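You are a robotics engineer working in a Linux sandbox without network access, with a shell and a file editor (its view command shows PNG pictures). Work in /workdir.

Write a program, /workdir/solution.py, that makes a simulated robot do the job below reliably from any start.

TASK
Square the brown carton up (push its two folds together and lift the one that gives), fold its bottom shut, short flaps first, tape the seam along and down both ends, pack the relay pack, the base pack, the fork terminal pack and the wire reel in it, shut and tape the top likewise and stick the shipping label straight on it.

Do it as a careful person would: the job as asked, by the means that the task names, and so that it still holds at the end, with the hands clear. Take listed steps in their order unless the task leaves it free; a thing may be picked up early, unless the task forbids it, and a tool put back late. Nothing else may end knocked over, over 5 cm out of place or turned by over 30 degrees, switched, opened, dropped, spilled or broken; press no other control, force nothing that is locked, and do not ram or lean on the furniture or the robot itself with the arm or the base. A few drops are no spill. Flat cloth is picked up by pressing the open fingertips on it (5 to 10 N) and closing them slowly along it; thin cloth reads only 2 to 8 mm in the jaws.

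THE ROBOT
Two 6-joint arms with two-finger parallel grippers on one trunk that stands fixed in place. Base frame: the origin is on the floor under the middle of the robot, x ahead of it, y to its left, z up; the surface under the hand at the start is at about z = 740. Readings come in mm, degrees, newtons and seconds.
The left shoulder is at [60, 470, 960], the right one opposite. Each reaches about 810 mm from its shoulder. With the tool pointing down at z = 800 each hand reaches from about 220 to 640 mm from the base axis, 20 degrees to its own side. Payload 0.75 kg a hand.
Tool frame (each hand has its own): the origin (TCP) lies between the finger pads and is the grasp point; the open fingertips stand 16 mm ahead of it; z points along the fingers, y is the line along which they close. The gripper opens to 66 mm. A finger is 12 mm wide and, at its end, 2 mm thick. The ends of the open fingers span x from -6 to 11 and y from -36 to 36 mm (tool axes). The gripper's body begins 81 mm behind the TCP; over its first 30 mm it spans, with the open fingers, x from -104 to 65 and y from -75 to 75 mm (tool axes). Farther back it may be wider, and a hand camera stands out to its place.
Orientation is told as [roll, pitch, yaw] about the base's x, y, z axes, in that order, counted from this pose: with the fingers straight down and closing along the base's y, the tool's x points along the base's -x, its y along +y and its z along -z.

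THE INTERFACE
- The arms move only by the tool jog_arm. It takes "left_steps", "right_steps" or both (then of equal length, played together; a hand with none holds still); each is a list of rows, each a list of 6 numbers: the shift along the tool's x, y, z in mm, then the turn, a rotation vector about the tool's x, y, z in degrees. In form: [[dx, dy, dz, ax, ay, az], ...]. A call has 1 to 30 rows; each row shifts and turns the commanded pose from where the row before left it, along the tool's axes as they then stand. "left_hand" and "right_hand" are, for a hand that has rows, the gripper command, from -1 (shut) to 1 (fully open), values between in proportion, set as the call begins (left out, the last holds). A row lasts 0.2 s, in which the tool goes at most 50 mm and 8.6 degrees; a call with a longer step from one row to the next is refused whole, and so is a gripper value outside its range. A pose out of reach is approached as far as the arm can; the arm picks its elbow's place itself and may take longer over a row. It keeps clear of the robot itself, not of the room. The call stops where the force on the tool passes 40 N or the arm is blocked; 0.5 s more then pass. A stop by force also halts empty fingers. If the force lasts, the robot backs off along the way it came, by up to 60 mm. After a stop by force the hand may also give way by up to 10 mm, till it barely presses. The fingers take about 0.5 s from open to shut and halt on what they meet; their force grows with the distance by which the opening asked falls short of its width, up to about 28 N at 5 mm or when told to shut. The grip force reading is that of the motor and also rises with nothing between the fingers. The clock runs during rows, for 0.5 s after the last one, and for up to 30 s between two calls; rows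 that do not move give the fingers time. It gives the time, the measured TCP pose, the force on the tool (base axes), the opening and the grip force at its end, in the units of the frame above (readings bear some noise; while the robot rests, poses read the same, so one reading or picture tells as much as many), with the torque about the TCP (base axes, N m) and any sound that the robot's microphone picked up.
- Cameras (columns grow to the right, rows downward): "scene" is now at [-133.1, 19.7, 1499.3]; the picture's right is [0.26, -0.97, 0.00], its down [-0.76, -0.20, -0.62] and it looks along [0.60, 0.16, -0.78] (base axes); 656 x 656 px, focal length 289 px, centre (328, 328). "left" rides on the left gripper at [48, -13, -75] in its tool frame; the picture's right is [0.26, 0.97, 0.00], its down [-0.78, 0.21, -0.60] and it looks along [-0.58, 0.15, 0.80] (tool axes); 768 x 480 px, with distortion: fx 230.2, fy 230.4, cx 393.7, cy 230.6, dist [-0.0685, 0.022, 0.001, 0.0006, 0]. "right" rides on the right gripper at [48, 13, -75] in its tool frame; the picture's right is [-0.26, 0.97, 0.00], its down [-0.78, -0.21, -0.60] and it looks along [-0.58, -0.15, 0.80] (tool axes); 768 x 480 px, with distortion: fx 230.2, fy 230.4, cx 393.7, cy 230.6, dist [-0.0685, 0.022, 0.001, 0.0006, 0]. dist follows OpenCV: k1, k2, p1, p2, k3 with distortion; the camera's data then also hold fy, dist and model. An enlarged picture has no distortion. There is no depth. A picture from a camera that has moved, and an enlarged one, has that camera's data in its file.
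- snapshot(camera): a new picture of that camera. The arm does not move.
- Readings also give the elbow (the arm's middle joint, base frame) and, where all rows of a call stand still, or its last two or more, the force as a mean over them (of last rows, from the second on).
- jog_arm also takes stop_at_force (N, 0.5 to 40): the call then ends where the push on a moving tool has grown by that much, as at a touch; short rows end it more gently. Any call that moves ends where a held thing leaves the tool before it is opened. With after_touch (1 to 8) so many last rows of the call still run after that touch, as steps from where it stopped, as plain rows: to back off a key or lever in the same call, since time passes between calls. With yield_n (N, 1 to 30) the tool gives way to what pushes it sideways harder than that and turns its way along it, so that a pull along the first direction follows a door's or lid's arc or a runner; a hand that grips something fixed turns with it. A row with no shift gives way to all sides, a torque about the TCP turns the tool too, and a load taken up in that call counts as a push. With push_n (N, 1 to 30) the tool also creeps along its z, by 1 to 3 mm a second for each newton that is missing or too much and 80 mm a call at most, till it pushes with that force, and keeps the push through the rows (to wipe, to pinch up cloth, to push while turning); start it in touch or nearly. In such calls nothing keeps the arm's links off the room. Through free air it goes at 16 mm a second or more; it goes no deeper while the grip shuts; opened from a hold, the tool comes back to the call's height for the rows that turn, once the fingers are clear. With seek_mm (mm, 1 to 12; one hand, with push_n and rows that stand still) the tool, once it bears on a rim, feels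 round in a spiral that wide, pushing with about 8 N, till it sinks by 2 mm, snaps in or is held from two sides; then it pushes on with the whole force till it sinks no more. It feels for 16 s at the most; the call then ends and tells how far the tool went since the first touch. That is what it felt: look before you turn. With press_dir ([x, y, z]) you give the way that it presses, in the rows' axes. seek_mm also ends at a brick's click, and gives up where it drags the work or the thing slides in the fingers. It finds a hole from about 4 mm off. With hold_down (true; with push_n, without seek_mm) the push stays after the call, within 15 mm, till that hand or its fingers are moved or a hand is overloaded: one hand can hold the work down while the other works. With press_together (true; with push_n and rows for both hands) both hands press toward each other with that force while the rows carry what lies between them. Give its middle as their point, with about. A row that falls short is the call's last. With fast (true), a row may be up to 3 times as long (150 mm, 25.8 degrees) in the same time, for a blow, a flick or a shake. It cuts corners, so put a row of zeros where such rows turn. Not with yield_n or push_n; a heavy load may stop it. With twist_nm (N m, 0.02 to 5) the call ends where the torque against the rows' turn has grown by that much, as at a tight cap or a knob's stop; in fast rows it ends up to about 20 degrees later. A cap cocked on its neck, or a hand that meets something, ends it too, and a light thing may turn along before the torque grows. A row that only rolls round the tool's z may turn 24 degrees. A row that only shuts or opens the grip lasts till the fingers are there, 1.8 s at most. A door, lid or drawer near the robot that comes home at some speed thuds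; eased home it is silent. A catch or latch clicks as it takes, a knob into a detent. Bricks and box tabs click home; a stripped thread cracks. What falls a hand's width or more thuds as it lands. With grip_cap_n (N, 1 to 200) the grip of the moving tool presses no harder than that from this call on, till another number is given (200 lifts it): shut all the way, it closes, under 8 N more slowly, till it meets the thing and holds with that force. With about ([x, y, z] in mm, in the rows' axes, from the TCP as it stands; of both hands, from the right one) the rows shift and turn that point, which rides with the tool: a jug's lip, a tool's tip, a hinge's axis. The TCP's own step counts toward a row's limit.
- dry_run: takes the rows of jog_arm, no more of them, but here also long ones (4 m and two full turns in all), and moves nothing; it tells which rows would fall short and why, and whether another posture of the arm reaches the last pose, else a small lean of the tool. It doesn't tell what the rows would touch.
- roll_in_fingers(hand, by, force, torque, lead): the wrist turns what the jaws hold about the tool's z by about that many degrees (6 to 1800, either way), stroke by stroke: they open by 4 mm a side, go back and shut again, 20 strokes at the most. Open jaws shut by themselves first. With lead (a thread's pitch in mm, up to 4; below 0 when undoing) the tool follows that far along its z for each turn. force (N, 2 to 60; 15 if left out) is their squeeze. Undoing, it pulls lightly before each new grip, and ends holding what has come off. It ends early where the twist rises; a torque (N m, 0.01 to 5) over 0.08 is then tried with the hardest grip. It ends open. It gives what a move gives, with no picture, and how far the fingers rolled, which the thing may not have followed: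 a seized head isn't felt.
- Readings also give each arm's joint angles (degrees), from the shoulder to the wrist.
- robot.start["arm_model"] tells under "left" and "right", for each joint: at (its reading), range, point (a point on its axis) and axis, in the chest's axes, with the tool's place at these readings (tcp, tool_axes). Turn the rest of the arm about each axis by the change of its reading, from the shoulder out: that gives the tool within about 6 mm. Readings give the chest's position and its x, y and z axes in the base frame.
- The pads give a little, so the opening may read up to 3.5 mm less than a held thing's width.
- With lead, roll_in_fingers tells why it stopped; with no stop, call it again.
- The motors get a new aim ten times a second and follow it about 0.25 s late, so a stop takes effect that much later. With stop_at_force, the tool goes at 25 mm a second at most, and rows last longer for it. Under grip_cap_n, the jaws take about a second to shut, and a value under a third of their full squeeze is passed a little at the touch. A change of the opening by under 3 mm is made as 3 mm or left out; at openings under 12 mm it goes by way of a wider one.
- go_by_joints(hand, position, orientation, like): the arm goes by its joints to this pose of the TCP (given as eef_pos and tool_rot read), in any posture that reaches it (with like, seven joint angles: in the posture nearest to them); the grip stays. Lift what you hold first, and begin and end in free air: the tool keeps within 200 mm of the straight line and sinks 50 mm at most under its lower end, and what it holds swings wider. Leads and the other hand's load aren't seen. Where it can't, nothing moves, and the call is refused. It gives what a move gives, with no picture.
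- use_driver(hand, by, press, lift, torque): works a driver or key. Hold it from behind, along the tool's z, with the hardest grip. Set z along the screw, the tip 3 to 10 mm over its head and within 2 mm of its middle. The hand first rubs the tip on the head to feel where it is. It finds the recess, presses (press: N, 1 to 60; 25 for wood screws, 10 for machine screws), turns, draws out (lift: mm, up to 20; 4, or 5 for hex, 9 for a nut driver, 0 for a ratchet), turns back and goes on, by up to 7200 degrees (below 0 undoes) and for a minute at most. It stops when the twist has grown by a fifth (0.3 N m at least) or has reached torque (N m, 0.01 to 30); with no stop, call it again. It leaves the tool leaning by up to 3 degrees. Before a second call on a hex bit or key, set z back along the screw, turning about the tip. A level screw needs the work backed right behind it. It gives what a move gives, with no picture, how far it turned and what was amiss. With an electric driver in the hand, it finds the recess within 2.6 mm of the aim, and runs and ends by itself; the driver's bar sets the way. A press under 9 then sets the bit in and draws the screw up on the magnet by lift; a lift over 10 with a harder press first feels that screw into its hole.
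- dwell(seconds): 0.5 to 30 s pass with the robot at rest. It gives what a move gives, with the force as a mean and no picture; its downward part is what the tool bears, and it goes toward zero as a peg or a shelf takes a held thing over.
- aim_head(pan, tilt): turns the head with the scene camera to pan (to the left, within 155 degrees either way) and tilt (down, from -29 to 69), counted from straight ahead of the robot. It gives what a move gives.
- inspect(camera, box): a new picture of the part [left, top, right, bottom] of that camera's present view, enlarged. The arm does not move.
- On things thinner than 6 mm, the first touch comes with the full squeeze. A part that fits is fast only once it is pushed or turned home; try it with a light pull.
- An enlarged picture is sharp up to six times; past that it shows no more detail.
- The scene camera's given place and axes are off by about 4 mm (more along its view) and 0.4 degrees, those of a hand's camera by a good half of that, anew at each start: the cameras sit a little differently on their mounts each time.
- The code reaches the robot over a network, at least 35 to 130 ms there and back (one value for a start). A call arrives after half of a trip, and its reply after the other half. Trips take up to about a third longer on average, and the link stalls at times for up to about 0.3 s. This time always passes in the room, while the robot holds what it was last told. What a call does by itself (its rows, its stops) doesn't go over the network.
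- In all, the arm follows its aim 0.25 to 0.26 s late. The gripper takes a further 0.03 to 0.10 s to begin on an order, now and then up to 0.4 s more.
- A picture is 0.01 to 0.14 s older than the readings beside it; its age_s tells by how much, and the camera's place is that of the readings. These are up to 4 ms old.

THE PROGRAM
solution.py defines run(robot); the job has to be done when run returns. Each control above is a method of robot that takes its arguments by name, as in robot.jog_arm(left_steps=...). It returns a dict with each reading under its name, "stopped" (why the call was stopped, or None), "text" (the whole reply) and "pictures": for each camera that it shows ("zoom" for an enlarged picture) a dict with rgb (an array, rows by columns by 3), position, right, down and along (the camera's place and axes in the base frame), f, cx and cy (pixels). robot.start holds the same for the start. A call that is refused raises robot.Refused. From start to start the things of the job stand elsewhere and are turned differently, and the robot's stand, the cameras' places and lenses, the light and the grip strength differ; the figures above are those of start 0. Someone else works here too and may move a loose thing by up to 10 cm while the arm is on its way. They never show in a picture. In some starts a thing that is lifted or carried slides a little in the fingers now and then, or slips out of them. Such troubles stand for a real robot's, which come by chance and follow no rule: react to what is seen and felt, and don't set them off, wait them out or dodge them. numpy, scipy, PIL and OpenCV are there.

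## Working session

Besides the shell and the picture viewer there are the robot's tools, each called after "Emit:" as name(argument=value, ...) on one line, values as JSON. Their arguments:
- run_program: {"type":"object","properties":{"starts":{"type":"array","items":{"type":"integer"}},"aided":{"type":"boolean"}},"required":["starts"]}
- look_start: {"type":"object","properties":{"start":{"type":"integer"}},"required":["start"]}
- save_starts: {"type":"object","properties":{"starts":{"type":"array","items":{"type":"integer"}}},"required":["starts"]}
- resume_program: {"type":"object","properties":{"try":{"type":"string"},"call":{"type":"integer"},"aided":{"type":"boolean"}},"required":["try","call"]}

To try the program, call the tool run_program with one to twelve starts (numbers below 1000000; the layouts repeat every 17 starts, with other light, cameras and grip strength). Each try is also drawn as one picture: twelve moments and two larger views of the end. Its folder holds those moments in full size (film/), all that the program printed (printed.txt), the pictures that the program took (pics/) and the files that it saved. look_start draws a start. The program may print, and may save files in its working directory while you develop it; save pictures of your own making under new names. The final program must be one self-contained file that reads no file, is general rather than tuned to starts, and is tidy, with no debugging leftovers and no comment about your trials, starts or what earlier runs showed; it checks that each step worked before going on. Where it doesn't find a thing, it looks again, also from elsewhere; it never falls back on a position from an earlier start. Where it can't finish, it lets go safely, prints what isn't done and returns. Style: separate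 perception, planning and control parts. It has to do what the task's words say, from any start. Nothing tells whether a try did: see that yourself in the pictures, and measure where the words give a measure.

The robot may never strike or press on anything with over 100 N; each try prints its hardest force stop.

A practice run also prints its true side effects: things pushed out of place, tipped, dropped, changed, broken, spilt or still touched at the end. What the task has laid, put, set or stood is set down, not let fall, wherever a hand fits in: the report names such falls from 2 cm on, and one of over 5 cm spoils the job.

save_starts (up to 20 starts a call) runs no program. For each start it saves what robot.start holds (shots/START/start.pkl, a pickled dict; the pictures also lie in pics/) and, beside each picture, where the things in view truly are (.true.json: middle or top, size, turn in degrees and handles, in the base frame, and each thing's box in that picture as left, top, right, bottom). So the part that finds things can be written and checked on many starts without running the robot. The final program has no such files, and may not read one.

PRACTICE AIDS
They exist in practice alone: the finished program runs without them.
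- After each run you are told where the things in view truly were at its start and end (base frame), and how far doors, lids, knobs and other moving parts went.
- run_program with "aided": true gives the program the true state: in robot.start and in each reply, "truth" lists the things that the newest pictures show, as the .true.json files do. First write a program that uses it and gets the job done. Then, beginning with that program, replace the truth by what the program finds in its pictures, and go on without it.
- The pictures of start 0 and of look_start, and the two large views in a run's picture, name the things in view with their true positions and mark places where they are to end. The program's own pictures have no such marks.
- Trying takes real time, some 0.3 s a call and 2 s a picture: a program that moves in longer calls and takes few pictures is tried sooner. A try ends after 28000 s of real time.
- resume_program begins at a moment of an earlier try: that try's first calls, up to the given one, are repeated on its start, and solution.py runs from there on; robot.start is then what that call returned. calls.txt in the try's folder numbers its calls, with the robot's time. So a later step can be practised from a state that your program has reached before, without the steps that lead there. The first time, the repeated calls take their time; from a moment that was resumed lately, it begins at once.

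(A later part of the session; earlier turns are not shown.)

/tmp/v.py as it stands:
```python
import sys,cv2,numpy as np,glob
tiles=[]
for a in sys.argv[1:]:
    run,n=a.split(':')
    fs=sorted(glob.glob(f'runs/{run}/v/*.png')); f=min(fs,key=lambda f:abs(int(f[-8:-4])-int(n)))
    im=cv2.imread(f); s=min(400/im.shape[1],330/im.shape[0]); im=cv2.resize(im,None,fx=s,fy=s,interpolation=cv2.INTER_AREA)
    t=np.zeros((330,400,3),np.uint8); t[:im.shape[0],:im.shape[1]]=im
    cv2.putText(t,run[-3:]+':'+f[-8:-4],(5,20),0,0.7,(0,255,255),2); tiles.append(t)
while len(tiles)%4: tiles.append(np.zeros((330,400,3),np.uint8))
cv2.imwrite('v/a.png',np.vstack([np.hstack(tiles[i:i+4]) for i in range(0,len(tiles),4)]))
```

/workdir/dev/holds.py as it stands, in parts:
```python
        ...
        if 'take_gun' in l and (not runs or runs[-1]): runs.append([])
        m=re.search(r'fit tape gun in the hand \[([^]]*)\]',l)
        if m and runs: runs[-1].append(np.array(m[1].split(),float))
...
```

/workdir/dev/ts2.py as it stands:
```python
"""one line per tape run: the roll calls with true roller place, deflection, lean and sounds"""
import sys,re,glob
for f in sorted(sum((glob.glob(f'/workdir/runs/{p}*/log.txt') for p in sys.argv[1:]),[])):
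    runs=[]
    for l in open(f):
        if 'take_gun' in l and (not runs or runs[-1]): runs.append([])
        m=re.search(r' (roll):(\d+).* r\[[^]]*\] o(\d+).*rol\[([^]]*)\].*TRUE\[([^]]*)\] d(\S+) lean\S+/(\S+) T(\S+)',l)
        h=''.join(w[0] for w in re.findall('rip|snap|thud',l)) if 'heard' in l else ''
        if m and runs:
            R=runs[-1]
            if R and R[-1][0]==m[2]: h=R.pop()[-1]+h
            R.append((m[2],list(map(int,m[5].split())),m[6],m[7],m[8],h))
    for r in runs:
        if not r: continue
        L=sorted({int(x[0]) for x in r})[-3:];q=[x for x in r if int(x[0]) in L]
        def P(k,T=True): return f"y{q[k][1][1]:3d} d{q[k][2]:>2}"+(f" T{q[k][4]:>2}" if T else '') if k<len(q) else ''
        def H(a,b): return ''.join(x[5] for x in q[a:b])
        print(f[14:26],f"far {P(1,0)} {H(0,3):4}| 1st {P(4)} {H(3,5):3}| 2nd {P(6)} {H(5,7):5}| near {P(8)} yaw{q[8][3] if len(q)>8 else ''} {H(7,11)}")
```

Emit:
run_program(starts=[287,288,293,294,295,296,297,298], aided=true)

```text
start 287: the program ran to its end; ended at 1639 s after 691 calls; force stops 0; side effects: none; picture: runs/135_start287/film.png
truly, at the start (base frame, mm): brown carton middle [400.0, -175.0, 742.0], turned -90.0 degrees; relay pack middle [312.0, 54.0, 759.0], turned 12.0 degrees; brown carton inside top [355.0, -175.0, 818.0], turned -90.0 degrees; base pack middle [346.0, 180.0, 757.0], turned -156.0 degrees; fork terminal pack middle [425.0, 30.0, 755.0], turned -93.0 degrees; wire reel middle [434.0, 217.0, 758.0], turned -106.0 degrees; shipping label middle [530.0, 60.0, 815.0], turned -90.0 degrees; label feeder middle [556.0, 60.0, 777.0], turned -90.0 degrees; brown carton left wall middle [400.0, -140.0, 748.0], turned to 2.0 degrees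 (shut 90.0, open 0.0); brown carton left bottom flap middle [315.0, -140.0, 748.0], turned to 0.0 degrees (shut 90.0, open 0.0); brown carton front bottom flap middle [311.0, -175.0, 742.0], turned to 0.0 degrees (shut 90.0, open 0.0); brown carton back wall middle [400.0, -325.0, 751.0], turned to 178.0 degrees (shut 90.0, open 0.0); brown carton back bottom flap middle [311.0, -325.0, 751.0], turned to 0.0 degrees (shut 90.0, open 0.0); brown carton left top flap middle [485.0, -140.0, 748.0], turned to 0.0 degrees (shut 90.0, open 0.0); brown carton front top flap middle [489.0, -175.0, 742.0], turned to 0.0 degrees (shut 90.0, open 0.0); brown carton back top flap middle [489.0, -325.0, 751.0], turned to 0.0 degrees (shut 90.0, open 0.0)
truly, at the end (base frame, mm): brown carton middle [301.0, -134.0, 792.0], turned 161.0 degrees; base pack middle [365.0, -81.0, 765.0], turned 161.0 degrees; fork terminal pack middle [338.0, -36.0, 797.0], turned 161.0 degrees; wire reel middle [313.0, -97.0, 800.0], turned 145.0 degrees; shipping label middle [339.0, -31.0, 845.0], turned -107.0 degrees; red tape gun middle [422.0, -570.0, 769.0], turned 9.0 degrees
truly, parts that move: brown carton left wall turns from 90 (shut) to 0 (open) degrees: 2 at the start, 2 to 135 on the way, 89.9 at the end; brown carton left bottom flap turns from 90 (shut) to 0 (open) degrees: 0 at the start, 0 to 150.9 on the way, 89.7 at the end; brown carton front bottom flap turns from 90 (shut) to 0 (open) degrees: 0 at the start, -0.3 to 90.7 on the way, 90 at the end; brown carton back wall turns from 90 (shut) to 0 (open) degrees: 178 at the start, 45 to 178 on the way, 90.1 at the end; brown carton back bottom flap turns from 90 (shut) to 0 (open) degrees: 0 at the start, 0 to 90 on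 the way, 90 at the end; brown carton left top flap turns from 90 (shut) to 0 (open) degrees: 0 at the start, -0.7 to 139 on the way, 90.9 at the end; brown carton front top flap turns from 90 (shut) to 0 (open) degrees: 0 at the start, -74.1 to 90.6 on the way, 90.4 at the end; brown carton back top flap turns from 90 (shut) to 0 (open) degrees: 0 at the start, -72.9 to 90.2 on the way, 90.2 at the end
setback 268 the tape gun in the hand is not seen as expected tape:2253 take_gun:2284 check_hold:2302
DONE
0:0, 1:82,96,109,121,133, 2:139,150, 3:151,188, 4:189,200, 5:201,221, 6:222,235, 7:236, 8:252,282,363,434, 9:437, 10:450,470, 11:471,489, 12:491,507, 13:509,525, 14:527,543, 15:545,561, 16:562,576, 17:577, 18:594,659, 19:662, 20:680, end 691 1768s

start 288: the program ran to its end; ended at 1715 s after 725 calls; force stops 0; side effects: none; picture: runs/135_start288/film.png
truly, at the start (base frame, mm): brown carton middle [352.0, -179.0, 742.0], turned -93.0 degrees; relay pack middle [304.0, 82.0, 759.0], turned -95.0 degrees; brown carton inside top [308.0, -177.0, 818.0], turned -93.0 degrees; base pack middle [403.0, 233.0, 757.0], turned 103.0 degrees; fork terminal pack middle [414.0, 15.0, 755.0], turned 156.0 degrees; wire reel middle [525.0, 138.0, 758.0], turned -33.0 degrees; shipping label middle [514.0, 19.0, 815.0], turned -89.0 degrees; brown carton left wall middle [354.0, -144.0, 748.0], turned to 2.0 degrees (shut 90.0, open 0.0); brown carton left top flap middle [439.0, -149.0, 748.0], turned to 0.0 degrees (shut 90.0, open 0.0); brown carton front top flap middle [441.0, -184.0, 742.0], turned to 0.0 degrees (shut 90.0, open 0.0); brown carton left bottom flap middle [269.0, -140.0, 748.0], turned to 0.0 degrees (shut 90.0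, open 0.0); brown carton front bottom flap middle [264.0, -175.0, 742.0], turned to 0.0 degrees (shut 90.0, open 0.0); brown carton back wall middle [345.0, -329.0, 751.0], turned to 178.0 degrees (shut 90.0, open 0.0); brown carton back top flap middle [433.0, -334.0, 751.0], turned to 0.0 degrees (shut 90.0, open 0.0); brown carton back bottom flap middle [256.0, -325.0, 751.0], turned to 0.0 degrees (shut 90.0, open 0.0); label feeder middle [540.0, 19.0, 777.0], turned -89.0 degrees
truly, at the end (base frame, mm): brown carton middle [308.0, -154.0, 792.0], turned 161.0 degrees; base pack middle [368.0, -101.0, 765.0], turned -18.0 degrees; wire reel middle [316.0, -119.0, 800.0], turned 159.0 degrees; shipping label middle [345.0, -53.0, 845.0], turned -108.0 degrees; red tape gun middle [416.0, -543.0, 769.0], turned 17.0 degrees
truly, parts that move: brown carton left wall turns from 90 (shut) to 0 (open) degrees: 2 at the start, 2 to 135 on the way, 89.1 at the end; brown carton left top flap turns from 90 (shut) to 0 (open) degrees: 0 at the start, 0 to 138.9 on the way, 90.9 at the end; brown carton front top flap turns from 90 (shut) to 0 (open) degrees: 0 at the start, -72.7 to 90.6 on the way, 90.4 at the end; brown carton left bottom flap turns from 90 (shut) to 0 (open) degrees: 0 at the start, 0 to 155 on the way, 89.7 at the end; brown carton front bottom flap turns from 90 (shut) to 0 (open) degrees: 0 at the start, -0.2 to 91 on the way, 90 at the end; brown carton back wall turns from 90 (shut) to 0 (open) degrees: 178 at the start, 45 to 178 on the way, 90.9 at the end; brown carton back top flap turns from 90 (shut) to 0 (open) degrees: 0 at the start, -73.3 to 89.8 on the way, 89.8 at the end; brown carton back bottom flap turns from 90 (shut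) to 0 (open) degrees: 0 at the start, 0 to 90.1 on the way, 90 at the end
setback 280 the tape gun has slid in the fingers tape:2253 take_gun:2284 check_hold:2306
setback 321 the tape gun in the hand is not seen as expected tape:2253 take_gun:2284 check_hold:2302
DONE
0:0, 1:82,94,108,120,135,148, 2:154,165, 3:166,202, 4:203,214, 5:215,235, 6:236,250, 7:251, 8:266,293,334,408,476, 9:479, 10:491,511, 11:512,528, 12:530,548, 13:550,567, 14:569,586, 15:588,604, 16:605,618, 17:619, 18:634,693, 19:696, 20:714, end 725 1845s

start 293: the program ran to its end; ended at 1822 s after 797 calls; force stops 0; side effects: none; picture: runs/135_start293/film.png
truly, at the start (base frame, mm): brown carton middle [414.0, -238.0, 742.0], turned -99.0 degrees; relay pack middle [636.0, -118.0, 759.0], turned 175.0 degrees; brown carton inside top [370.0, -230.0, 818.0], turned -99.0 degrees; base pack middle [348.0, 24.0, 757.0], turned -43.0 degrees; fork terminal pack middle [461.0, -66.0, 755.0], turned -109.0 degrees; wire reel middle [461.0, 164.0, 758.0], turned -27.0 degrees; shipping label middle [587.0, 10.0, 815.0], turned -91.0 degrees; brown carton back wall middle [389.0, -385.0, 751.0], turned to 178.0 degrees (shut 90.0, open 0.0); brown carton back top flap middle [477.0, -400.0, 751.0], turned to 0.0 degrees (shut 90.0, open 0.0); brown carton front top flap middle [501.0, -252.0, 742.0], turned to 0.0 degrees (shut 90.0, open 0.0); brown carton left wall middle [419.0, -203.0, 748.0], turned to 2.0 degrees (shut 90.0, open 0.0); brown carton left top flap middle [503.0, -217.0, 748.0], turned to 0.0 degrees (shut 90.0, open 0.0); brown carton back bottom flap middle [301.0, -371.0, 751.0], turned to 0.0 degrees (shut 90.0, open 0.0); brown carton front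 bottom flap middle [326.0, -223.0, 742.0], turned to 0.0 degrees (shut 90.0, open 0.0); brown carton left bottom flap middle [336.0, -189.0, 748.0], turned to 0.0 degrees (shut 90.0, open 0.0); label feeder middle [613.0, 10.0, 777.0], turned -91.0 degrees
truly, at the end (base frame, mm): brown carton middle [352.0, -133.0, 792.0], turned 160.0 degrees; relay pack middle [348.0, -64.0, 765.0], turned 161.0 degrees; fork terminal pack middle [386.0, -36.0, 797.0], turned 162.0 degrees; wire reel middle [359.0, -97.0, 800.0], turned -133.0 degrees; shipping label middle [387.0, -34.0, 845.0], turned -109.0 degrees
truly, parts that move: brown carton back wall turns from 90 (shut) to 0 (open) degrees: 178 at the start, 45 to 178 on the way, 90.9 at the end; brown carton back top flap turns from 90 (shut) to 0 (open) degrees: 0 at the start, -72.5 to 89.6 on the way, 89.6 at the end; brown carton front top flap turns from 90 (shut) to 0 (open) degrees: 0 at the start, -72.5 to 90.5 on the way, 90.3 at the end; brown carton left wall turns from 90 (shut) to 0 (open) degrees: 2 at the start, 2 to 135 on the way, 89.1 at the end; brown carton left top flap turns from 90 (shut) to 0 (open) degrees: 0 at the start, -0.5 to 139 on the way, 90 at the end; brown carton back bottom flap turns from 90 (shut) to 0 (open) degrees: 0 at the start, -1.4 to 90 on the way, 90 at the end; brown carton front bottom flap turns from 90 (shut) to 0 (open) degrees: 0 at the start, -1.4 to 90.4 on the way, 90 at the end; brown carton left bottom flap turns from 90 (shut) to 0 (open) degrees: 0 at the start, 0 to 151.4 on the way, 89.7 at the end
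setback 305 the tape gun has slid in the fingers tape:2253 take_gun:2284 check_hold:2306
DONE
0:0, 1:80,93,106,119,134,148,162, 2:168,175,186, 3:187,225, 4:226,237, 5:238,258, 6:259,272, 7:273, 8:289,318,393,467,537, 9:540, 10:553,573, 11:574,592, 12:594,613, 13:615,633, 14:635,652, 15:654,670, 16:671,684, 17:685, 18:701,765, 19:768, 20:786, end 797 1949s

start 294: the program ran to its end; ended at 1454 s after 640 calls; force stops 0; side effects: none; picture: runs/135_start294/film.png
truly, at the start (base frame, mm): brown carton middle [371.0, -149.0, 742.0], turned -62.0 degrees; relay pack middle [320.0, 43.0, 759.0], turned -92.0 degrees; brown carton inside top [331.0, -170.0, 818.0], turned -62.0 degrees; base pack middle [367.0, 136.0, 757.0], turned 168.0 degrees; fork terminal pack middle [442.0, 239.0, 755.0], turned 129.0 degrees; wire reel middle [551.0, 165.0, 758.0], turned -110.0 degrees; shipping label middle [545.0, 12.0, 815.0], turned -111.0 degrees; brown carton left bottom flap middle [279.0, -157.0, 748.0], turned to 0.0 degrees (shut 90.0, open 0.0); brown carton left wall middle [355.0, -118.0, 748.0], turned to 2.0 degrees (shut 90.0, open 0.0); brown carton front bottom flap middle [292.0, -190.0, 742.0], turned to 0.0 degrees (shut 90.0, open 0.0); brown carton left top flap middle [430.0, -79.0, 748.0], turned to 0.0 degrees (shut 90.0, open 0.0); label feeder middle [569.0, 3.0, 777.0], turned -111.0 degrees; brown carton front top flap middle [450.0, -108.0, 742.0], turned to 0.0 degrees (shut 90.0, open 0.0); brown carton back bottom flap middle [361.0, -323.0, 751.0], turned to 0.0 degrees (shut 90.0, open 0.0); brown carton back wall middle [440.0, -282.0, 751.0], turned to 178.0 degrees (shut 90.0, open 0.0); brown carton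 back top flap middle [519.0, -241.0, 751.0], turned to 0.0 degrees (shut 90.0, open 0.0)
truly, at the end (base frame, mm): brown carton middle [303.0, -132.0, 792.0], turned 159.0 degrees; base pack middle [370.0, -79.0, 764.0], turned -22.0 degrees; fork terminal pack middle [345.0, -31.0, 797.0], turned -17.0 degrees; wire reel middle [320.0, -91.0, 801.0], turned 143.0 degrees; shipping label middle [337.0, -34.0, 845.0], turned -111.0 degrees; red tape gun middle [413.0, -620.0, 769.0], turned 8.0 degrees
truly, parts that move: brown carton left bottom flap turns from 90 (shut) to 0 (open) degrees: 0 at the start, 0 to 153.9 on the way, 89.7 at the end; brown carton left wall turns from 90 (shut) to 0 (open) degrees: 2 at the start, 2 to 135 on the way, 89.1 at the end; brown carton front bottom flap turns from 90 (shut) to 0 (open) degrees: 0 at the start, -1.5 to 90.5 on the way, 90 at the end; brown carton left top flap turns from 90 (shut) to 0 (open) degrees: 0 at the start, -1.1 to 138.9 on the way, 90 at the end; brown carton front top flap turns from 90 (shut) to 0 (open) degrees: 0 at the start, -71.2 to 90.5 on the way, 90.3 at the end; brown carton back bottom flap turns from 90 (shut) to 0 (open) degrees: 0 at the start, -1.2 to 90.3 on the way, 90 at the end; brown carton back wall turns from 90 (shut) to 0 (open) degrees: 178 at the start, 45 to 178 on the way, 90.9 at the end; brown carton back top flap turns from 90 (shut) to 0 (open) degrees: 0 at the start, -73.2 to 89.7 on the way, 89.7 at the end
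setback 285 the tape gun has slid in the fingers tape:2253 take_gun:2284 check_hold:2306
DONE
0:0, 1:82,95,111,123,136, 2:142,154,165, 3:166,201, 4:202,214, 5:215,236, 6:237,251, 7:252, 8:269,298,376, 9:379, 10:392,412, 11:413,431, 12:433,450, 13:452,471, 14:473,490, 15:492,508, 16:509,523, 17:524, 18:540,605, 19:608, 20:629, end 640 1579s

start 295: the program ran to its end; ended at 1776 s after 773 calls; force stops 0; side effects: none; picture: runs/135_start295/film.png
truly, at the start (base frame, mm): relay pack middle [360.0, 25.0, 759.0], turned 49.0 degrees; brown carton inside top [458.0, -202.0, 818.0], turned -120.0 degrees; base pack middle [394.0, 216.0, 757.0], turned 76.0 degrees; fork terminal pack middle [479.0, 27.0, 755.0], turned 42.0 degrees; wire reel middle [345.0, -131.0, 758.0], turned 85.0 degrees; shipping label middle [596.0, 54.0, 815.0], turned -84.0 degrees; brown carton back bottom flap middle [345.0, -311.0, 751.0], turned to 0.0 degrees (shut 90.0, open 0.0); brown carton front bottom flap middle [420.0, -180.0, 742.0], turned to 0.0 degrees (shut 90.0, open 0.0); brown carton left bottom flap middle [440.0, -152.0, 748.0], turned to 0.0 degrees (shut 90.0, open 0.0); brown carton right bottom flap middle [331.0, -343.0, 744.0], turned to -0.0 degrees (shut 90.0, open 0.0); brown carton back wall middle [422.0, -355.0, 751.0], turned to 178.0 degrees (shut 90.0, open 0.0); brown carton left wall middle [514.0, -194.0, 748.0], turned to 2.0 degrees (shut 90.0, open 0.0); label feeder middle [622.0, 56.0, 777.0], turned -84.0 degrees; brown carton back top flap middle [500.0, -399.0, 751.0], turned to 0.0 degrees (shut 90.0, open 0.0); brown carton front top flap middle [574.0, -268.0, 742.0], turned to 0.0 degrees (shut 90.0,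 open 0.0); brown carton left top flap middle [588.0, -236.0, 748.0], turned to 0.0 degrees (shut 90.0, open 0.0)
truly, at the end (base frame, mm): brown carton middle [322.0, -122.0, 792.0], turned 154.0 degrees; relay pack middle [332.0, -44.0, 765.0], turned -26.0 degrees; base pack middle [395.0, -73.0, 764.0], turned -26.0 degrees; fork terminal pack middle [376.0, -29.0, 797.0], turned -26.0 degrees; shipping label middle [370.0, -25.0, 845.0], turned -115.0 degrees; red tape gun middle [546.0, -597.0, 769.0], turned -11.0 degrees
truly, parts that move: brown carton back bottom flap turns from 90 (shut) to 0 (open) degrees: 0 at the start, -1.3 to 90.8 on the way, 90 at the end; brown carton front bottom flap turns from 90 (shut) to 0 (open) degrees: 0 at the start, -1.1 to 91 on the way, 90 at the end; brown carton left bottom flap turns from 90 (shut) to 0 (open) degrees: 0 at the start, 0 to 153.4 on the way, 89.7 at the end; brown carton right bottom flap turns from 90 (shut) to 0 (open) degrees: -0 at the start, -0 to 156.6 on the way, 89.7 at the end; brown carton back wall turns from 90 (shut) to 0 (open) degrees: 178 at the start, 45 to 178 on the way, 90.4 at the end; brown carton left wall turns from 90 (shut) to 0 (open) degrees: 2 at the start, 2 to 135 on the way, 89.6 at the end; brown carton back top flap turns from 90 (shut) to 0 (open) degrees: 0 at the start, -73.6 to 90.1 on the way, 90.1 at the end; brown carton front top flap turns from 90 (shut) to 0 (open) degrees: 0 at the start, -72.5 to 90.6 on the way, 90.4 at the end
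setback 91 the base pack is not between the fingers make_room:2059 take_item:2035 mytake:138
setback 302 the tape gun has slid in the fingers tape:2253 take_gun:2284 check_hold:2306
setback 580 the tape gun in the hand is not seen as expected tape:2253 take_gun:2284 check_hold:2302
setback 648 no tape was laid on the seam tape:2259 run_tape:2328
DONE
0:0, 1:82,95,108,121,133,150, 2:156,164,171,182, 3:183,219, 4:220,234, 5:235,255, 6:256,270, 7:271, 8:287,315,395, 9:398, 10:411,431, 11:432,451, 12:453,469, 13:471,488, 14:496,515, 15:517,533, 16:534,547, 17:548, 18:563,593,665,741, 19:744, 20:762, end 773 1949s

start 296: the program ran to its end; ended at 1673 s after 730 calls; force stops 0; side effects: none; picture: runs/135_start296/film.png
truly, at the start (base frame, mm): brown carton middle [325.0, -124.0, 742.0], turned -88.0 degrees; relay pack middle [383.0, 140.0, 759.0], turned 131.0 degrees; brown carton inside top [280.0, -126.0, 818.0], turned -88.0 degrees; base pack middle [336.0, 267.0, 757.0], turned 167.0 degrees; fork terminal pack middle [437.0, 27.0, 755.0], turned 140.0 degrees; wire reel middle [543.0, 228.0, 758.0], turned 165.0 degrees; shipping label middle [563.0, 89.0, 815.0], turned -82.0 degrees; brown carton left wall middle [324.0, -89.0, 748.0], turned to 2.0 degrees (shut 90.0, open 0.0); brown carton left bottom flap middle [239.0, -92.0, 748.0], turned to 0.0 degrees (shut 90.0, open 0.0); brown carton front bottom flap middle [236.0, -128.0, 742.0], turned to 0.0 degrees (shut 90.0, open 0.0); brown carton left top flap middle [408.0, -86.0, 748.0], turned to 0.0 degrees (shut 90.0, open 0.0); brown carton front top flap middle [414.0, -121.0, 742.0], turned to 0.0 degrees (shut 90.0, open 0.0); brown carton back wall middle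 [331.0, -274.0, 751.0], turned to 178.0 degrees (shut 90.0, open 0.0); brown carton back bottom flap middle [242.0, -277.0, 751.0], turned to 0.0 degrees (shut 90.0, open 0.0); brown carton back top flap middle [419.0, -271.0, 751.0], turned to 0.0 degrees (shut 90.0, open 0.0); label feeder middle [588.0, 92.0, 777.0], turned -82.0 degrees
truly, at the end (base frame, mm): brown carton middle [305.0, -132.0, 792.0], turned 160.0 degrees; relay pack middle [302.0, -52.0, 765.0], turned -17.0 degrees; base pack middle [368.0, -79.0, 765.0], turned -18.0 degrees; fork terminal pack middle [341.0, -31.0, 796.0], turned -19.0 degrees; wire reel middle [314.0, -96.0, 800.0], turned 62.0 degrees; shipping label middle [340.0, -30.0, 845.0], turned -109.0 degrees; red tape gun middle [443.0, -510.0, 769.0], turned -7.0 degrees
truly, parts that move: brown carton left wall turns from 90 (shut) to 0 (open) degrees: 2 at the start, 2 to 135 on the way, 89.5 at the end; brown carton left bottom flap turns from 90 (shut) to 0 (open) degrees: 0 at the start, 0 to 154 on the way, 89.7 at the end; brown carton front bottom flap turns from 90 (shut) to 0 (open) degrees: 0 at the start, -0.9 to 91 on the way, 90 at the end; brown carton left top flap turns from 90 (shut) to 0 (open) degrees: 0 at the start, -1.5 to 138.8 on the way, 90.5 at the end; brown carton front top flap turns from 90 (shut) to 0 (open) degrees: 0 at the start, -72.8 to 90.5 on the way, 90.4 at the end; brown carton back wall turns from 90 (shut) to 0 (open) degrees: 178 at the start, 45 to 178 on the way, 90.5 at the end; brown carton back bottom flap turns from 90 (shut) to 0 (open) degrees: 0 at the start, -0.8 to 90.2 on the way, 90 at the end; brown carton back top flap turns from 90 (shut) to 0 (open) degrees: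 0 at the start, -73 to 90 on the way, 90 at the end
setback 88 the base pack was moved make_room:2059 take_item:2033
setback 264 the tape gun has slid in the fingers tape:2253 take_gun:2284 check_hold:2306
setback 307 the tape gun in the hand is not seen as expected tape:2253 take_gun:2284 check_hold:2302
DONE
0:0, 1:82,92,108,121,134, 2:140,150, 3:151,183, 4:184,197, 5:198,219, 6:220,233, 7:234, 8:250,277,320,395,467, 9:470, 10:484,504, 11:505,522, 12:524,541, 13:543,563, 14:571,589, 15:591,607, 16:608,621, 17:622, 18:638,696, 19:699, 20:719, end 730 1821s

start 297: the program ran to its end; ended at 1488 s after 653 calls; force stops 0; side effects: none; picture: runs/135_start297/film.png
truly, at the start (base frame, mm): brown carton middle [481.0, -288.0, 742.0], turned -61.0 degrees; relay pack middle [367.0, -64.0, 759.0], turned -46.0 degrees; brown carton inside top [442.0, -309.0, 818.0], turned -61.0 degrees; base pack middle [334.0, 59.0, 757.0], turned 152.0 degrees; fork terminal pack middle [491.0, -82.0, 755.0], turned -110.0 degrees; wire reel middle [426.0, 81.0, 758.0], turned -173.0 degrees; shipping label middle [606.0, -61.0, 815.0], turned -92.0 degrees; brown carton front bottom flap middle [403.0, -331.0, 742.0], turned to 0.0 degrees (shut 90.0, open 0.0); brown carton left bottom flap middle [390.0, -298.0, 748.0], turned to 0.0 degrees (shut 90.0, open 0.0); brown carton back bottom flap middle [475.0, -462.0, 751.0], turned to 0.0 degrees (shut 90.0, open 0.0); brown carton left wall middle [464.0, -257.0, 748.0], turned to 2.0 degrees (shut 90.0, open 0.0); brown carton back wall middle [553.0, -419.0, 751.0], turned to 178.0 degrees (shut 90.0, open 0.0); brown carton left top flap middle [539.0, -216.0, 748.0], turned to 0.0 degrees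 (shut 90.0, open 0.0); brown carton front top flap middle [559.0, -245.0, 742.0], turned to 0.0 degrees (shut 90.0, open 0.0); brown carton back top flap middle [631.0, -376.0, 751.0], turned to -0.0 degrees (shut 90.0, open 0.0); red tape gun middle [510.0, -655.0, 769.0], turned 13.0 degrees
truly, at the end (base frame, mm): brown carton middle [330.0, -162.0, 792.0], turned 155.0 degrees; fork terminal pack middle [383.0, -67.0, 797.0], turned -26.0 degrees; wire reel middle [348.0, -127.0, 801.0], turned 73.0 degrees; shipping label middle [374.0, -64.0, 845.0], turned -115.0 degrees; red tape gun middle [502.0, -656.0, 769.0], turned 13.0 degrees
truly, parts that move: brown carton front bottom flap turns from 90 (shut) to 0 (open) degrees: 0 at the start, -0.9 to 90.8 on the way, 90 at the end; brown carton left bottom flap turns from 90 (shut) to 0 (open) degrees: 0 at the start, 0 to 155.5 on the way, 89.7 at the end; brown carton back bottom flap turns from 90 (shut) to 0 (open) degrees: 0 at the start, -0.5 to 90.3 on the way, 90 at the end; brown carton left wall turns from 90 (shut) to 0 (open) degrees: 2 at the start, 2 to 135 on the way, 90.7 at the end; brown carton back wall turns from 90 (shut) to 0 (open) degrees: 178 at the start, 45 to 178 on the way, 89.3 at the end; brown carton left top flap turns from 90 (shut) to 0 (open) degrees: 0 at the start, -1.4 to 138.9 on the way, 90.7 at the end; brown carton front top flap turns from 90 (shut) to 0 (open) degrees: 0 at the start, -71.6 to 90.5 on the way, 90.4 at the end; brown carton back top flap turns from 90 (shut) to 0 (open) degrees: -0 at the start, -72.5 to 90 on the way, 90 at the end
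setback 297 the tape gun has slid in the fingers tape:2253 take_gun:2284 check_hold:2306
DONE
0:0, 1:80,93,106,121,136,152, 2:158,166,178, 3:179,214, 4:215,226, 5:227,248, 6:249,263, 7:264, 8:282,311,390, 9:393, 10:406,426, 11:427,447, 12:449,466, 13:468,489, 14:491,509, 15:511,527, 16:528,542, 17:543, 18:558,621, 19:624, 20:642, end 653 1587s

start 298: the program ran to its end; ended at 1611 s after 685 calls; force stops 0; side effects: none; picture: runs/135_start298/film.png
truly, at the start (base frame, mm): brown carton middle [319.0, -131.0, 742.0], turned -85.0 degrees; relay pack middle [319.0, 125.0, 759.0], turned 112.0 degrees; brown carton inside top [275.0, -135.0, 818.0], turned -85.0 degrees; base pack middle [349.0, 268.0, 757.0], turned -25.0 degrees; fork terminal pack middle [437.0, 69.0, 755.0], turned -109.0 degrees; wire reel middle [583.0, -3.0, 758.0], turned -156.0 degrees; shipping label middle [556.0, 141.0, 815.0], turned -88.0 degrees; brown carton back wall middle [333.0, -280.0, 751.0], turned to 178.0 degrees (shut 90.0, open 0.0); brown carton left wall middle [316.0, -96.0, 748.0], turned to 2.0 degrees (shut 90.0, open 0.0); brown carton front bottom flap middle [231.0, -139.0, 742.0], turned to 0.0 degrees (shut 90.0, open 0.0); brown carton left bottom flap middle [231.0, -104.0, 748.0], turned to 0.0 degrees (shut 90.0, open 0.0); brown carton back bottom flap middle [245.0, -288.0, 751.0], turned to 0.0 degrees (shut 90.0, open 0.0); brown carton front top flap middle [407.0, -122.0, 742.0], turned to 0.0 degrees (shut 90.0, open 0.0); brown carton left top flap middle [400.0, -88.0, 748.0], turned to 0.0 degrees (shut 90.0, open 0.0); brown carton back top flap middle [422.0, -271.0, 751.0], turned to 0.0 degrees (shut 90.0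, open 0.0); label feeder middle [582.0, 142.0, 777.0], turned -88.0 degrees
truly, at the end (base frame, mm): brown carton middle [316.0, -127.0, 792.0], turned 161.0 degrees; base pack middle [376.0, -72.0, 765.0], turned 161.0 degrees; fork terminal pack middle [350.0, -29.0, 796.0], turned 161.0 degrees; wire reel middle [324.0, -92.0, 800.0], turned 127.0 degrees; shipping label middle [352.0, -28.0, 846.0], turned -108.0 degrees; red tape gun middle [430.0, -563.0, 769.0], turned 25.0 degrees
truly, parts that move: brown carton back wall turns from 90 (shut) to 0 (open) degrees: 178 at the start, 45 to 178 on the way, 90.9 at the end; brown carton left wall turns from 90 (shut) to 0 (open) degrees: 2 at the start, 2 to 135 on the way, 89.1 at the end; brown carton front bottom flap turns from 90 (shut) to 0 (open) degrees: 0 at the start, -1.1 to 90.8 on the way, 90 at the end; brown carton left bottom flap turns from 90 (shut) to 0 (open) degrees: 0 at the start, 0 to 150.6 on the way, 89.7 at the end; brown carton back bottom flap turns from 90 (shut) to 0 (open) degrees: 0 at the start, -1.5 to 90.1 on the way, 90 at the end; brown carton front top flap turns from 90 (shut) to 0 (open) degrees: 0 at the start, -72.9 to 90.4 on the way, 90.3 at the end; brown carton left top flap turns from 90 (shut) to 0 (open) degrees: 0 at the start, 0 to 139 on the way, 90 at the end; brown carton back top flap turns from 90 (shut) to 0 (open) degrees: 0 at the start, -72.6 to 89.6 on the way, 89.5 at the end
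setback 91 something slipped from the fingers make_room:2060 move:1722 follow:1691
setback 132 something slipped from the fingers make_room:2060 move:1722 follow:1691
setback 317 the tape gun has slid in the fingers tape:2253 take_gun:2284 check_hold:2306
setback 474 something slipped from the fingers pack:2410 move:1722 follow:1691
DONE
0:0, 1:82,95,107,120,136,151,166,182, 2:188,199, 3:200,237, 4:238,252, 5:253,273, 6:274,288, 7:289, 8:304,331,406, 9:409, 10:422,442, 11:443,462, 12:464,478,497, 13:499,520, 14:522,541, 15:543,559, 16:560,573, 17:574, 18:590,650, 19:653, 20:674, end 685 1661s
```

```bash
cd /workdir; cp dev/sol_132.py solution.py; for s in 287 288 293 294 295 296 297 298; do echo "== $s"; grep -A2 -B1 "fit tape gun in the hand" runs/135_start$s/log.txt | awk '/seen_hold/{n=$1} /fit tape/{f=$0} /HOLD.* 2284/{print n,f,$0} /SETBACK the tape gun in/{print n,f,"NOTSEEN"}' | tr -s ' ' | sed 's/fit tape gun in the hand//'; done; python3 dev/ts2.py 135
```

```text
== 287
268  [ 1. 1. -23. 9.7 7.1 -1.7] 0.52 0.59 NOTSEEN
314  [ 3.4 0.3 -4.2 8.9 9.3 -1.2] 0.49 0.62 HOLD [-52.7 -15.7 5.3] 2284
386  [ 4.3 0.3 -2.3 9.2 8.4 -1.3] 0.49 0.63 HOLD [-53.2 -16. 3.4] 2284
608  [ 2.4 0.3 -3.9 9.1 9.4 -1.1] 0.51 0.64 HOLD [-51.8 -15.6 5.2] 2284
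== 288
280  [ 4.6 0.4 -18.8 -0.8 1.8 0.7] 0.60 0.84 HOLD [-54.4 -16.6 17.4] 2284
321  [ 3.6 0.2 -3.1 10.7 10.1 -1. ] 0.47 0.58 NOTSEEN
362  [ 5.3 0.5 -2.1 11.1 9.4 -1. ] 0.47 0.61 HOLD [-54.4 -16.1 3.6] 2284
430  [ 7.6 0.2 -0.1 3.9 6.1 0.2] 0.55 0.72 HOLD [-56.6 -16.3 -0.4] 2284
647  [6.1 0. 0.2 3.9 6.3 0.1] 0.56 0.71 HOLD [-55. -16.1 -0.6] 2284
== 293
305  [ 1.5 0.7 -17.5 5.5 6.2 -0.2] 0.65 0.73 HOLD [-52.3 -15.1 17.9] 2284
347  [4.4 0.9 0.5 4.3 7. 0.1] 0.53 0.73 HOLD [-53.3 -16.9 -0.6] 2284
418  [4.3 0.8 0.4 4.1 7.4 0.1] 0.53 0.73 HOLD [-53.2 -16.8 -0.6] 2284
490  [4.6 0.8 2.6 4.7 6.2 0.2] 0.56 0.72 HOLD [-53.3 -17.1 -2.5] 2284
716  [3.9 0.7 0.8 4.4 7.3 0.2] 0.54 0.75 HOLD [-52.8 -16.8 -0.9] 2284
== 294
285  [ 1.8 0.4 -22.8 3.3 3. -0.6] 0.65 0.76 HOLD [-51.8 -15.2 22.6] 2284
327  [ 3.6 0.3 -3.4 8.8 8.2 -1.3] 0.49 0.63 HOLD [-52.8 -15.8 4.5] 2284
553  [ 3.4 0.4 -4.3 8.8 8.7 -1.2] 0.49 0.63 HOLD [-52.8 -15.8 5.3] 2284
== 295
302  [ 2. 1.3 -22. 6.8 3.7 -0.5] 0.61 0.77 HOLD [-52.3 -14.7 22.8] 2284
346  [ 1.6 -0.2 -3.6 6.5 8.4 -0.5] 0.48 0.63 HOLD [-51. -15.4 4.2] 2284
580  [ 4.1 0.5 -4.1 6.5 8.4 -0.5] 0.46 0.60 NOTSEEN
624  [ 4.6 0.6 -3.1 6.3 8. -0.5] 0.46 0.61 HOLD [-53.9 -16.3 3.4] 2284
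695  [ 3.9 0.5 -2.7 5.4 7.5 -0.3] 0.46 0.61 HOLD [-53.1 -16.4 2.8] 2284
== 296
264  [ 0.3 1. -20.3 7.4 5. -0.9] 0.51 0.65 HOLD [-50.8 -14.4 21.3] 2284
307  [ 2.7 -0.1 -3.7 12.1 10.1 -1. ] 0.39 0.54 NOTSEEN
349  [ 2.6 0.3 -0.3 6.7 7.1 -0.8] 0.51 0.76 HOLD [-51.4 -16.3 1. ] 2284
422  [ 2.4 -0. -0.6 6.4 7.2 -0.7] 0.53 0.78 HOLD [-51.2 -16. 1.3] 2284
651  [ 3.1 0.4 -0.8 6.1 7.2 -0.6] 0.50 0.74 HOLD [-52. -16.3 1.3] 2284
== 297
297  [ 7.3 1.1 -20.6 3.4 2.5 0.5] 0.65 0.79 HOLD [-57.3 -15.9 20.3] 2284
341  [ 7.5 0.7 -4.2 3.2 7.2 0.4] 0.60 0.75 HOLD [-57. -16.5 3.3] 2284
572  [ 6.8 1. -4.2 8.5 8.5 0.2] 0.47 0.63 HOLD [-56.4 -16.4 4.7] 2284
== 298
317  [ 9. 1. -21.7 1.8 1.6 0.4] 0.77 0.91 HOLD [-58.7 -16.3 21. ] 2284
358  [ 8.7 0.3 -4. 2.1 7.9 0.1] 0.68 0.91 HOLD [-58.1 -16.2 2.5] 2284
602  [ 9.7 0.4 -2.8 2.3 7. 0.7] 0.67 0.88 HOLD [-59.1 -16.2 1.4] 2284
135_start287 far y 10 d 7 rr  | 1st y  9 d 2 T-5 rr | 2nd y  8 d 4 T-5 rrrrr| near y  9 d 2 T 0 yaw3 r
135_start287 far y 12 d 7 rr  | 1st y 14 d 2 T-4 rr | 2nd y 16 d 4 T-3 rrrrr| near y 12 d 1 T 2 yaw2 rr
135_start287 far y 10 d 7 rrr | 1st y  4 d 3 T-1 rr | 2nd y  3 d 4 T 0 rrrrr| near y -4 d 0 T 4 yaw-1 r
135_start288 far y 13 d 6 rr  | 1st y 13 d 4 T-3 rr | 2nd y 15 d 5 T-3 rrrrr| near y 15 d 1 T 2 yaw1 r
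135_start288 far y  0 d 6 rr  | 1st y  1 d 3 T-2 rr | 2nd y -1 d 4 T-2 rrrrr| near y  0 d 1 T 2 yaw-0 rr
135_start288 far y  8 d 6 rr  | 1st y  1 d 3 T-3 rr | 2nd y  3 d 6 T-1 rrrrr| near y  8 d 2 T 2 yaw1 rr
135_start293 far y  2 d 9 rr  | 1st y  5 d 3 T-5 rr | 2nd y  9 d 6 T-4 rrrrr| near y  9 d 1 T 0 yaw1 r
135_start293 far y  6 d 8 rr  | 1st y 12 d 3 T-4 rr | 2nd y 14 d 6 T-4 rrrr | near y 12 d 1 T 2 yaw1 r
135_start293 far y  2 d 8 rrr | 1st y  3 d 2 T-3 r  | 2nd y  2 d 6 T-2 rrrrr| near y -8 d-4 T 2 yaw-1 rr
135_start293 far y  4 d 9 rr  | 1st y  6 d 3 T-5 rr | 2nd y  7 d 6 T-5 rrrrr| near y 10 d 1 T-2 yaw3 rr
135_start294 far y  9 d 8 rrr | 1st y  7 d 2 T-3 r  | 2nd y  9 d 4 T-2 rrrrr| near y  7 d-3 T 2 yaw-1 rr
135_start294 far y 13 d 8 rrr | 1st y  2 d 3 T-3 r  | 2nd y  3 d 4 T-1 rrrrr| near y  3 d-2 T 3 yaw-0 rr
135_start295 far y 11 d 7 rr  | 1st y 10 d 4 T-4 rr | 2nd y 11 d 6 T-3 rrrrr| near y 11 d 2 T 1 yaw-1 rr
135_start295 far y 10 d 8 rsrr| 1st y-16 d 5 T 0    | 2nd       | near  yaw 
135_start295 far y 10 d 8 rsrsrr| 1st y -1 d 4 T-2 rr | 2nd y  4 d 6 T-1 rrrrr| near y  9 d-3 T 2 yaw-0 rr
135_start296 far y 14 d10 rr  | 1st y 10 d 5 T-3 rr | 2nd y 12 d 7 T-3 rrrrr| near y 11 d 2 T 1 yaw1 r
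135_start296 far y  5 d 9 rr  | 1st y  1 d 5 T-2 rr | 2nd y -2 d 8 T-1 rrrrr| near y -3 d 1 T 3 yaw0 rr
135_start296 far y  9 d 9 rr  | 1st y -2 d 6 T-1 rr | 2nd y -3 d 9 T-1 rrrrr| near y -1 d-1 T 2 yaw-1 r
135_start297 far y 12 d 8 rr  | 1st y 10 d 3 T-3 rr | 2nd y  9 d 4 T-2 rrrrr| near y 11 d-0 T 2 yaw1 rr
135_start297 far y  5 d 6 rr  | 1st y  4 d 3 T-3 rr | 2nd y  5 d 4 T-1 rrrrr| near y  2 d-3 T 3 yaw-1 rr
135_start298 far y 10 d 6 rr  | 1st y  9 d 4 T-3 rr | 2nd y  9 d 5 T-2 rrrrr| near y  5 d 0 T 4 yaw2 rr
135_start298 far y  7 d 6 rr  | 1st y  2 d 4 T-2 rr | 2nd y  2 d 6 T-2 rrrrr| near y  0 d 1 T 2 yaw1 rr
```

```bash
cd /workdir; python3 /tmp/v.py 135_start287:268 135_start288:280 135_start288:321 135_start295:580 135_start296:307 135_start296:264 135_start298:317 135_start297:297; sed -n '/^def fit_outlines/,/^def /p' src/30_perception.py; sed -n '/def evidence/,/def /p' src/30_perception.py
```

```text
def fit_outlines(layers, guess, spread, reaches=(40, 25, 15, 8, 5, 5), noise=4.0):
    """Adjusts values, each held near its guess by its spread, until the outlines lie on the edges seen."""
    guess, spread = np.asarray(guess, float), np.asarray(spread, float)
    scaled = np.zeros(len(guess))
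    for reach in reaches:
        values = guess + scaled * spread
        slopes, gaps = [], []
        for evidence, polygons in layers:
            outline = trace(polygons(values), evidence.shape)
            points = outline_points(outline, polygons(values))
            offsets, seen = find_edges(evidence, outline, points, reach)
            moves = [outline_points(outline, polygons(values + nudge)) - points for nudge in np.diag(spread / 100)]
            slopes.append((np.array(moves) * outline.normals).sum(2).T[seen] * 100)
            gaps.append(offsets[seen])
        slopes, gaps = np.vstack(slopes), np.concatenate(gaps)
        change = np.zeros(len(guess))
        for tolerance in reach / np.array([1, 2, 3, 4, 4]):
            weights = 1 / (1 + ((gaps - slopes @ change) / tolerance) ** 2) / noise ** 2
            change = np.linalg.solve(slopes.T * weights @ slopes + np.eye(len(guess)),
                                     slopes.T * weights @ gaps - scaled)
        scaled += change
    return judge(layers, guess + scaled * spread)


def slide_to_match(view, evidence, shape, spot, within):
    def evidence(self, *wanted, hiding=("dark",)):
        """1 where a pixel has a wanted colour, about 0 where it has one that may hide them, else -1."""
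        shown = np.maximum.reduce([self.colours[name] for name in wanted])
        hidden = np.maximum.reduce([shown * 0] + [self.colours[name] for name in hiding])
        return shown + (1 - shown) * ((1 + HIDDEN) * hidden - 1)


def card_evidence(view, near_edge):
```

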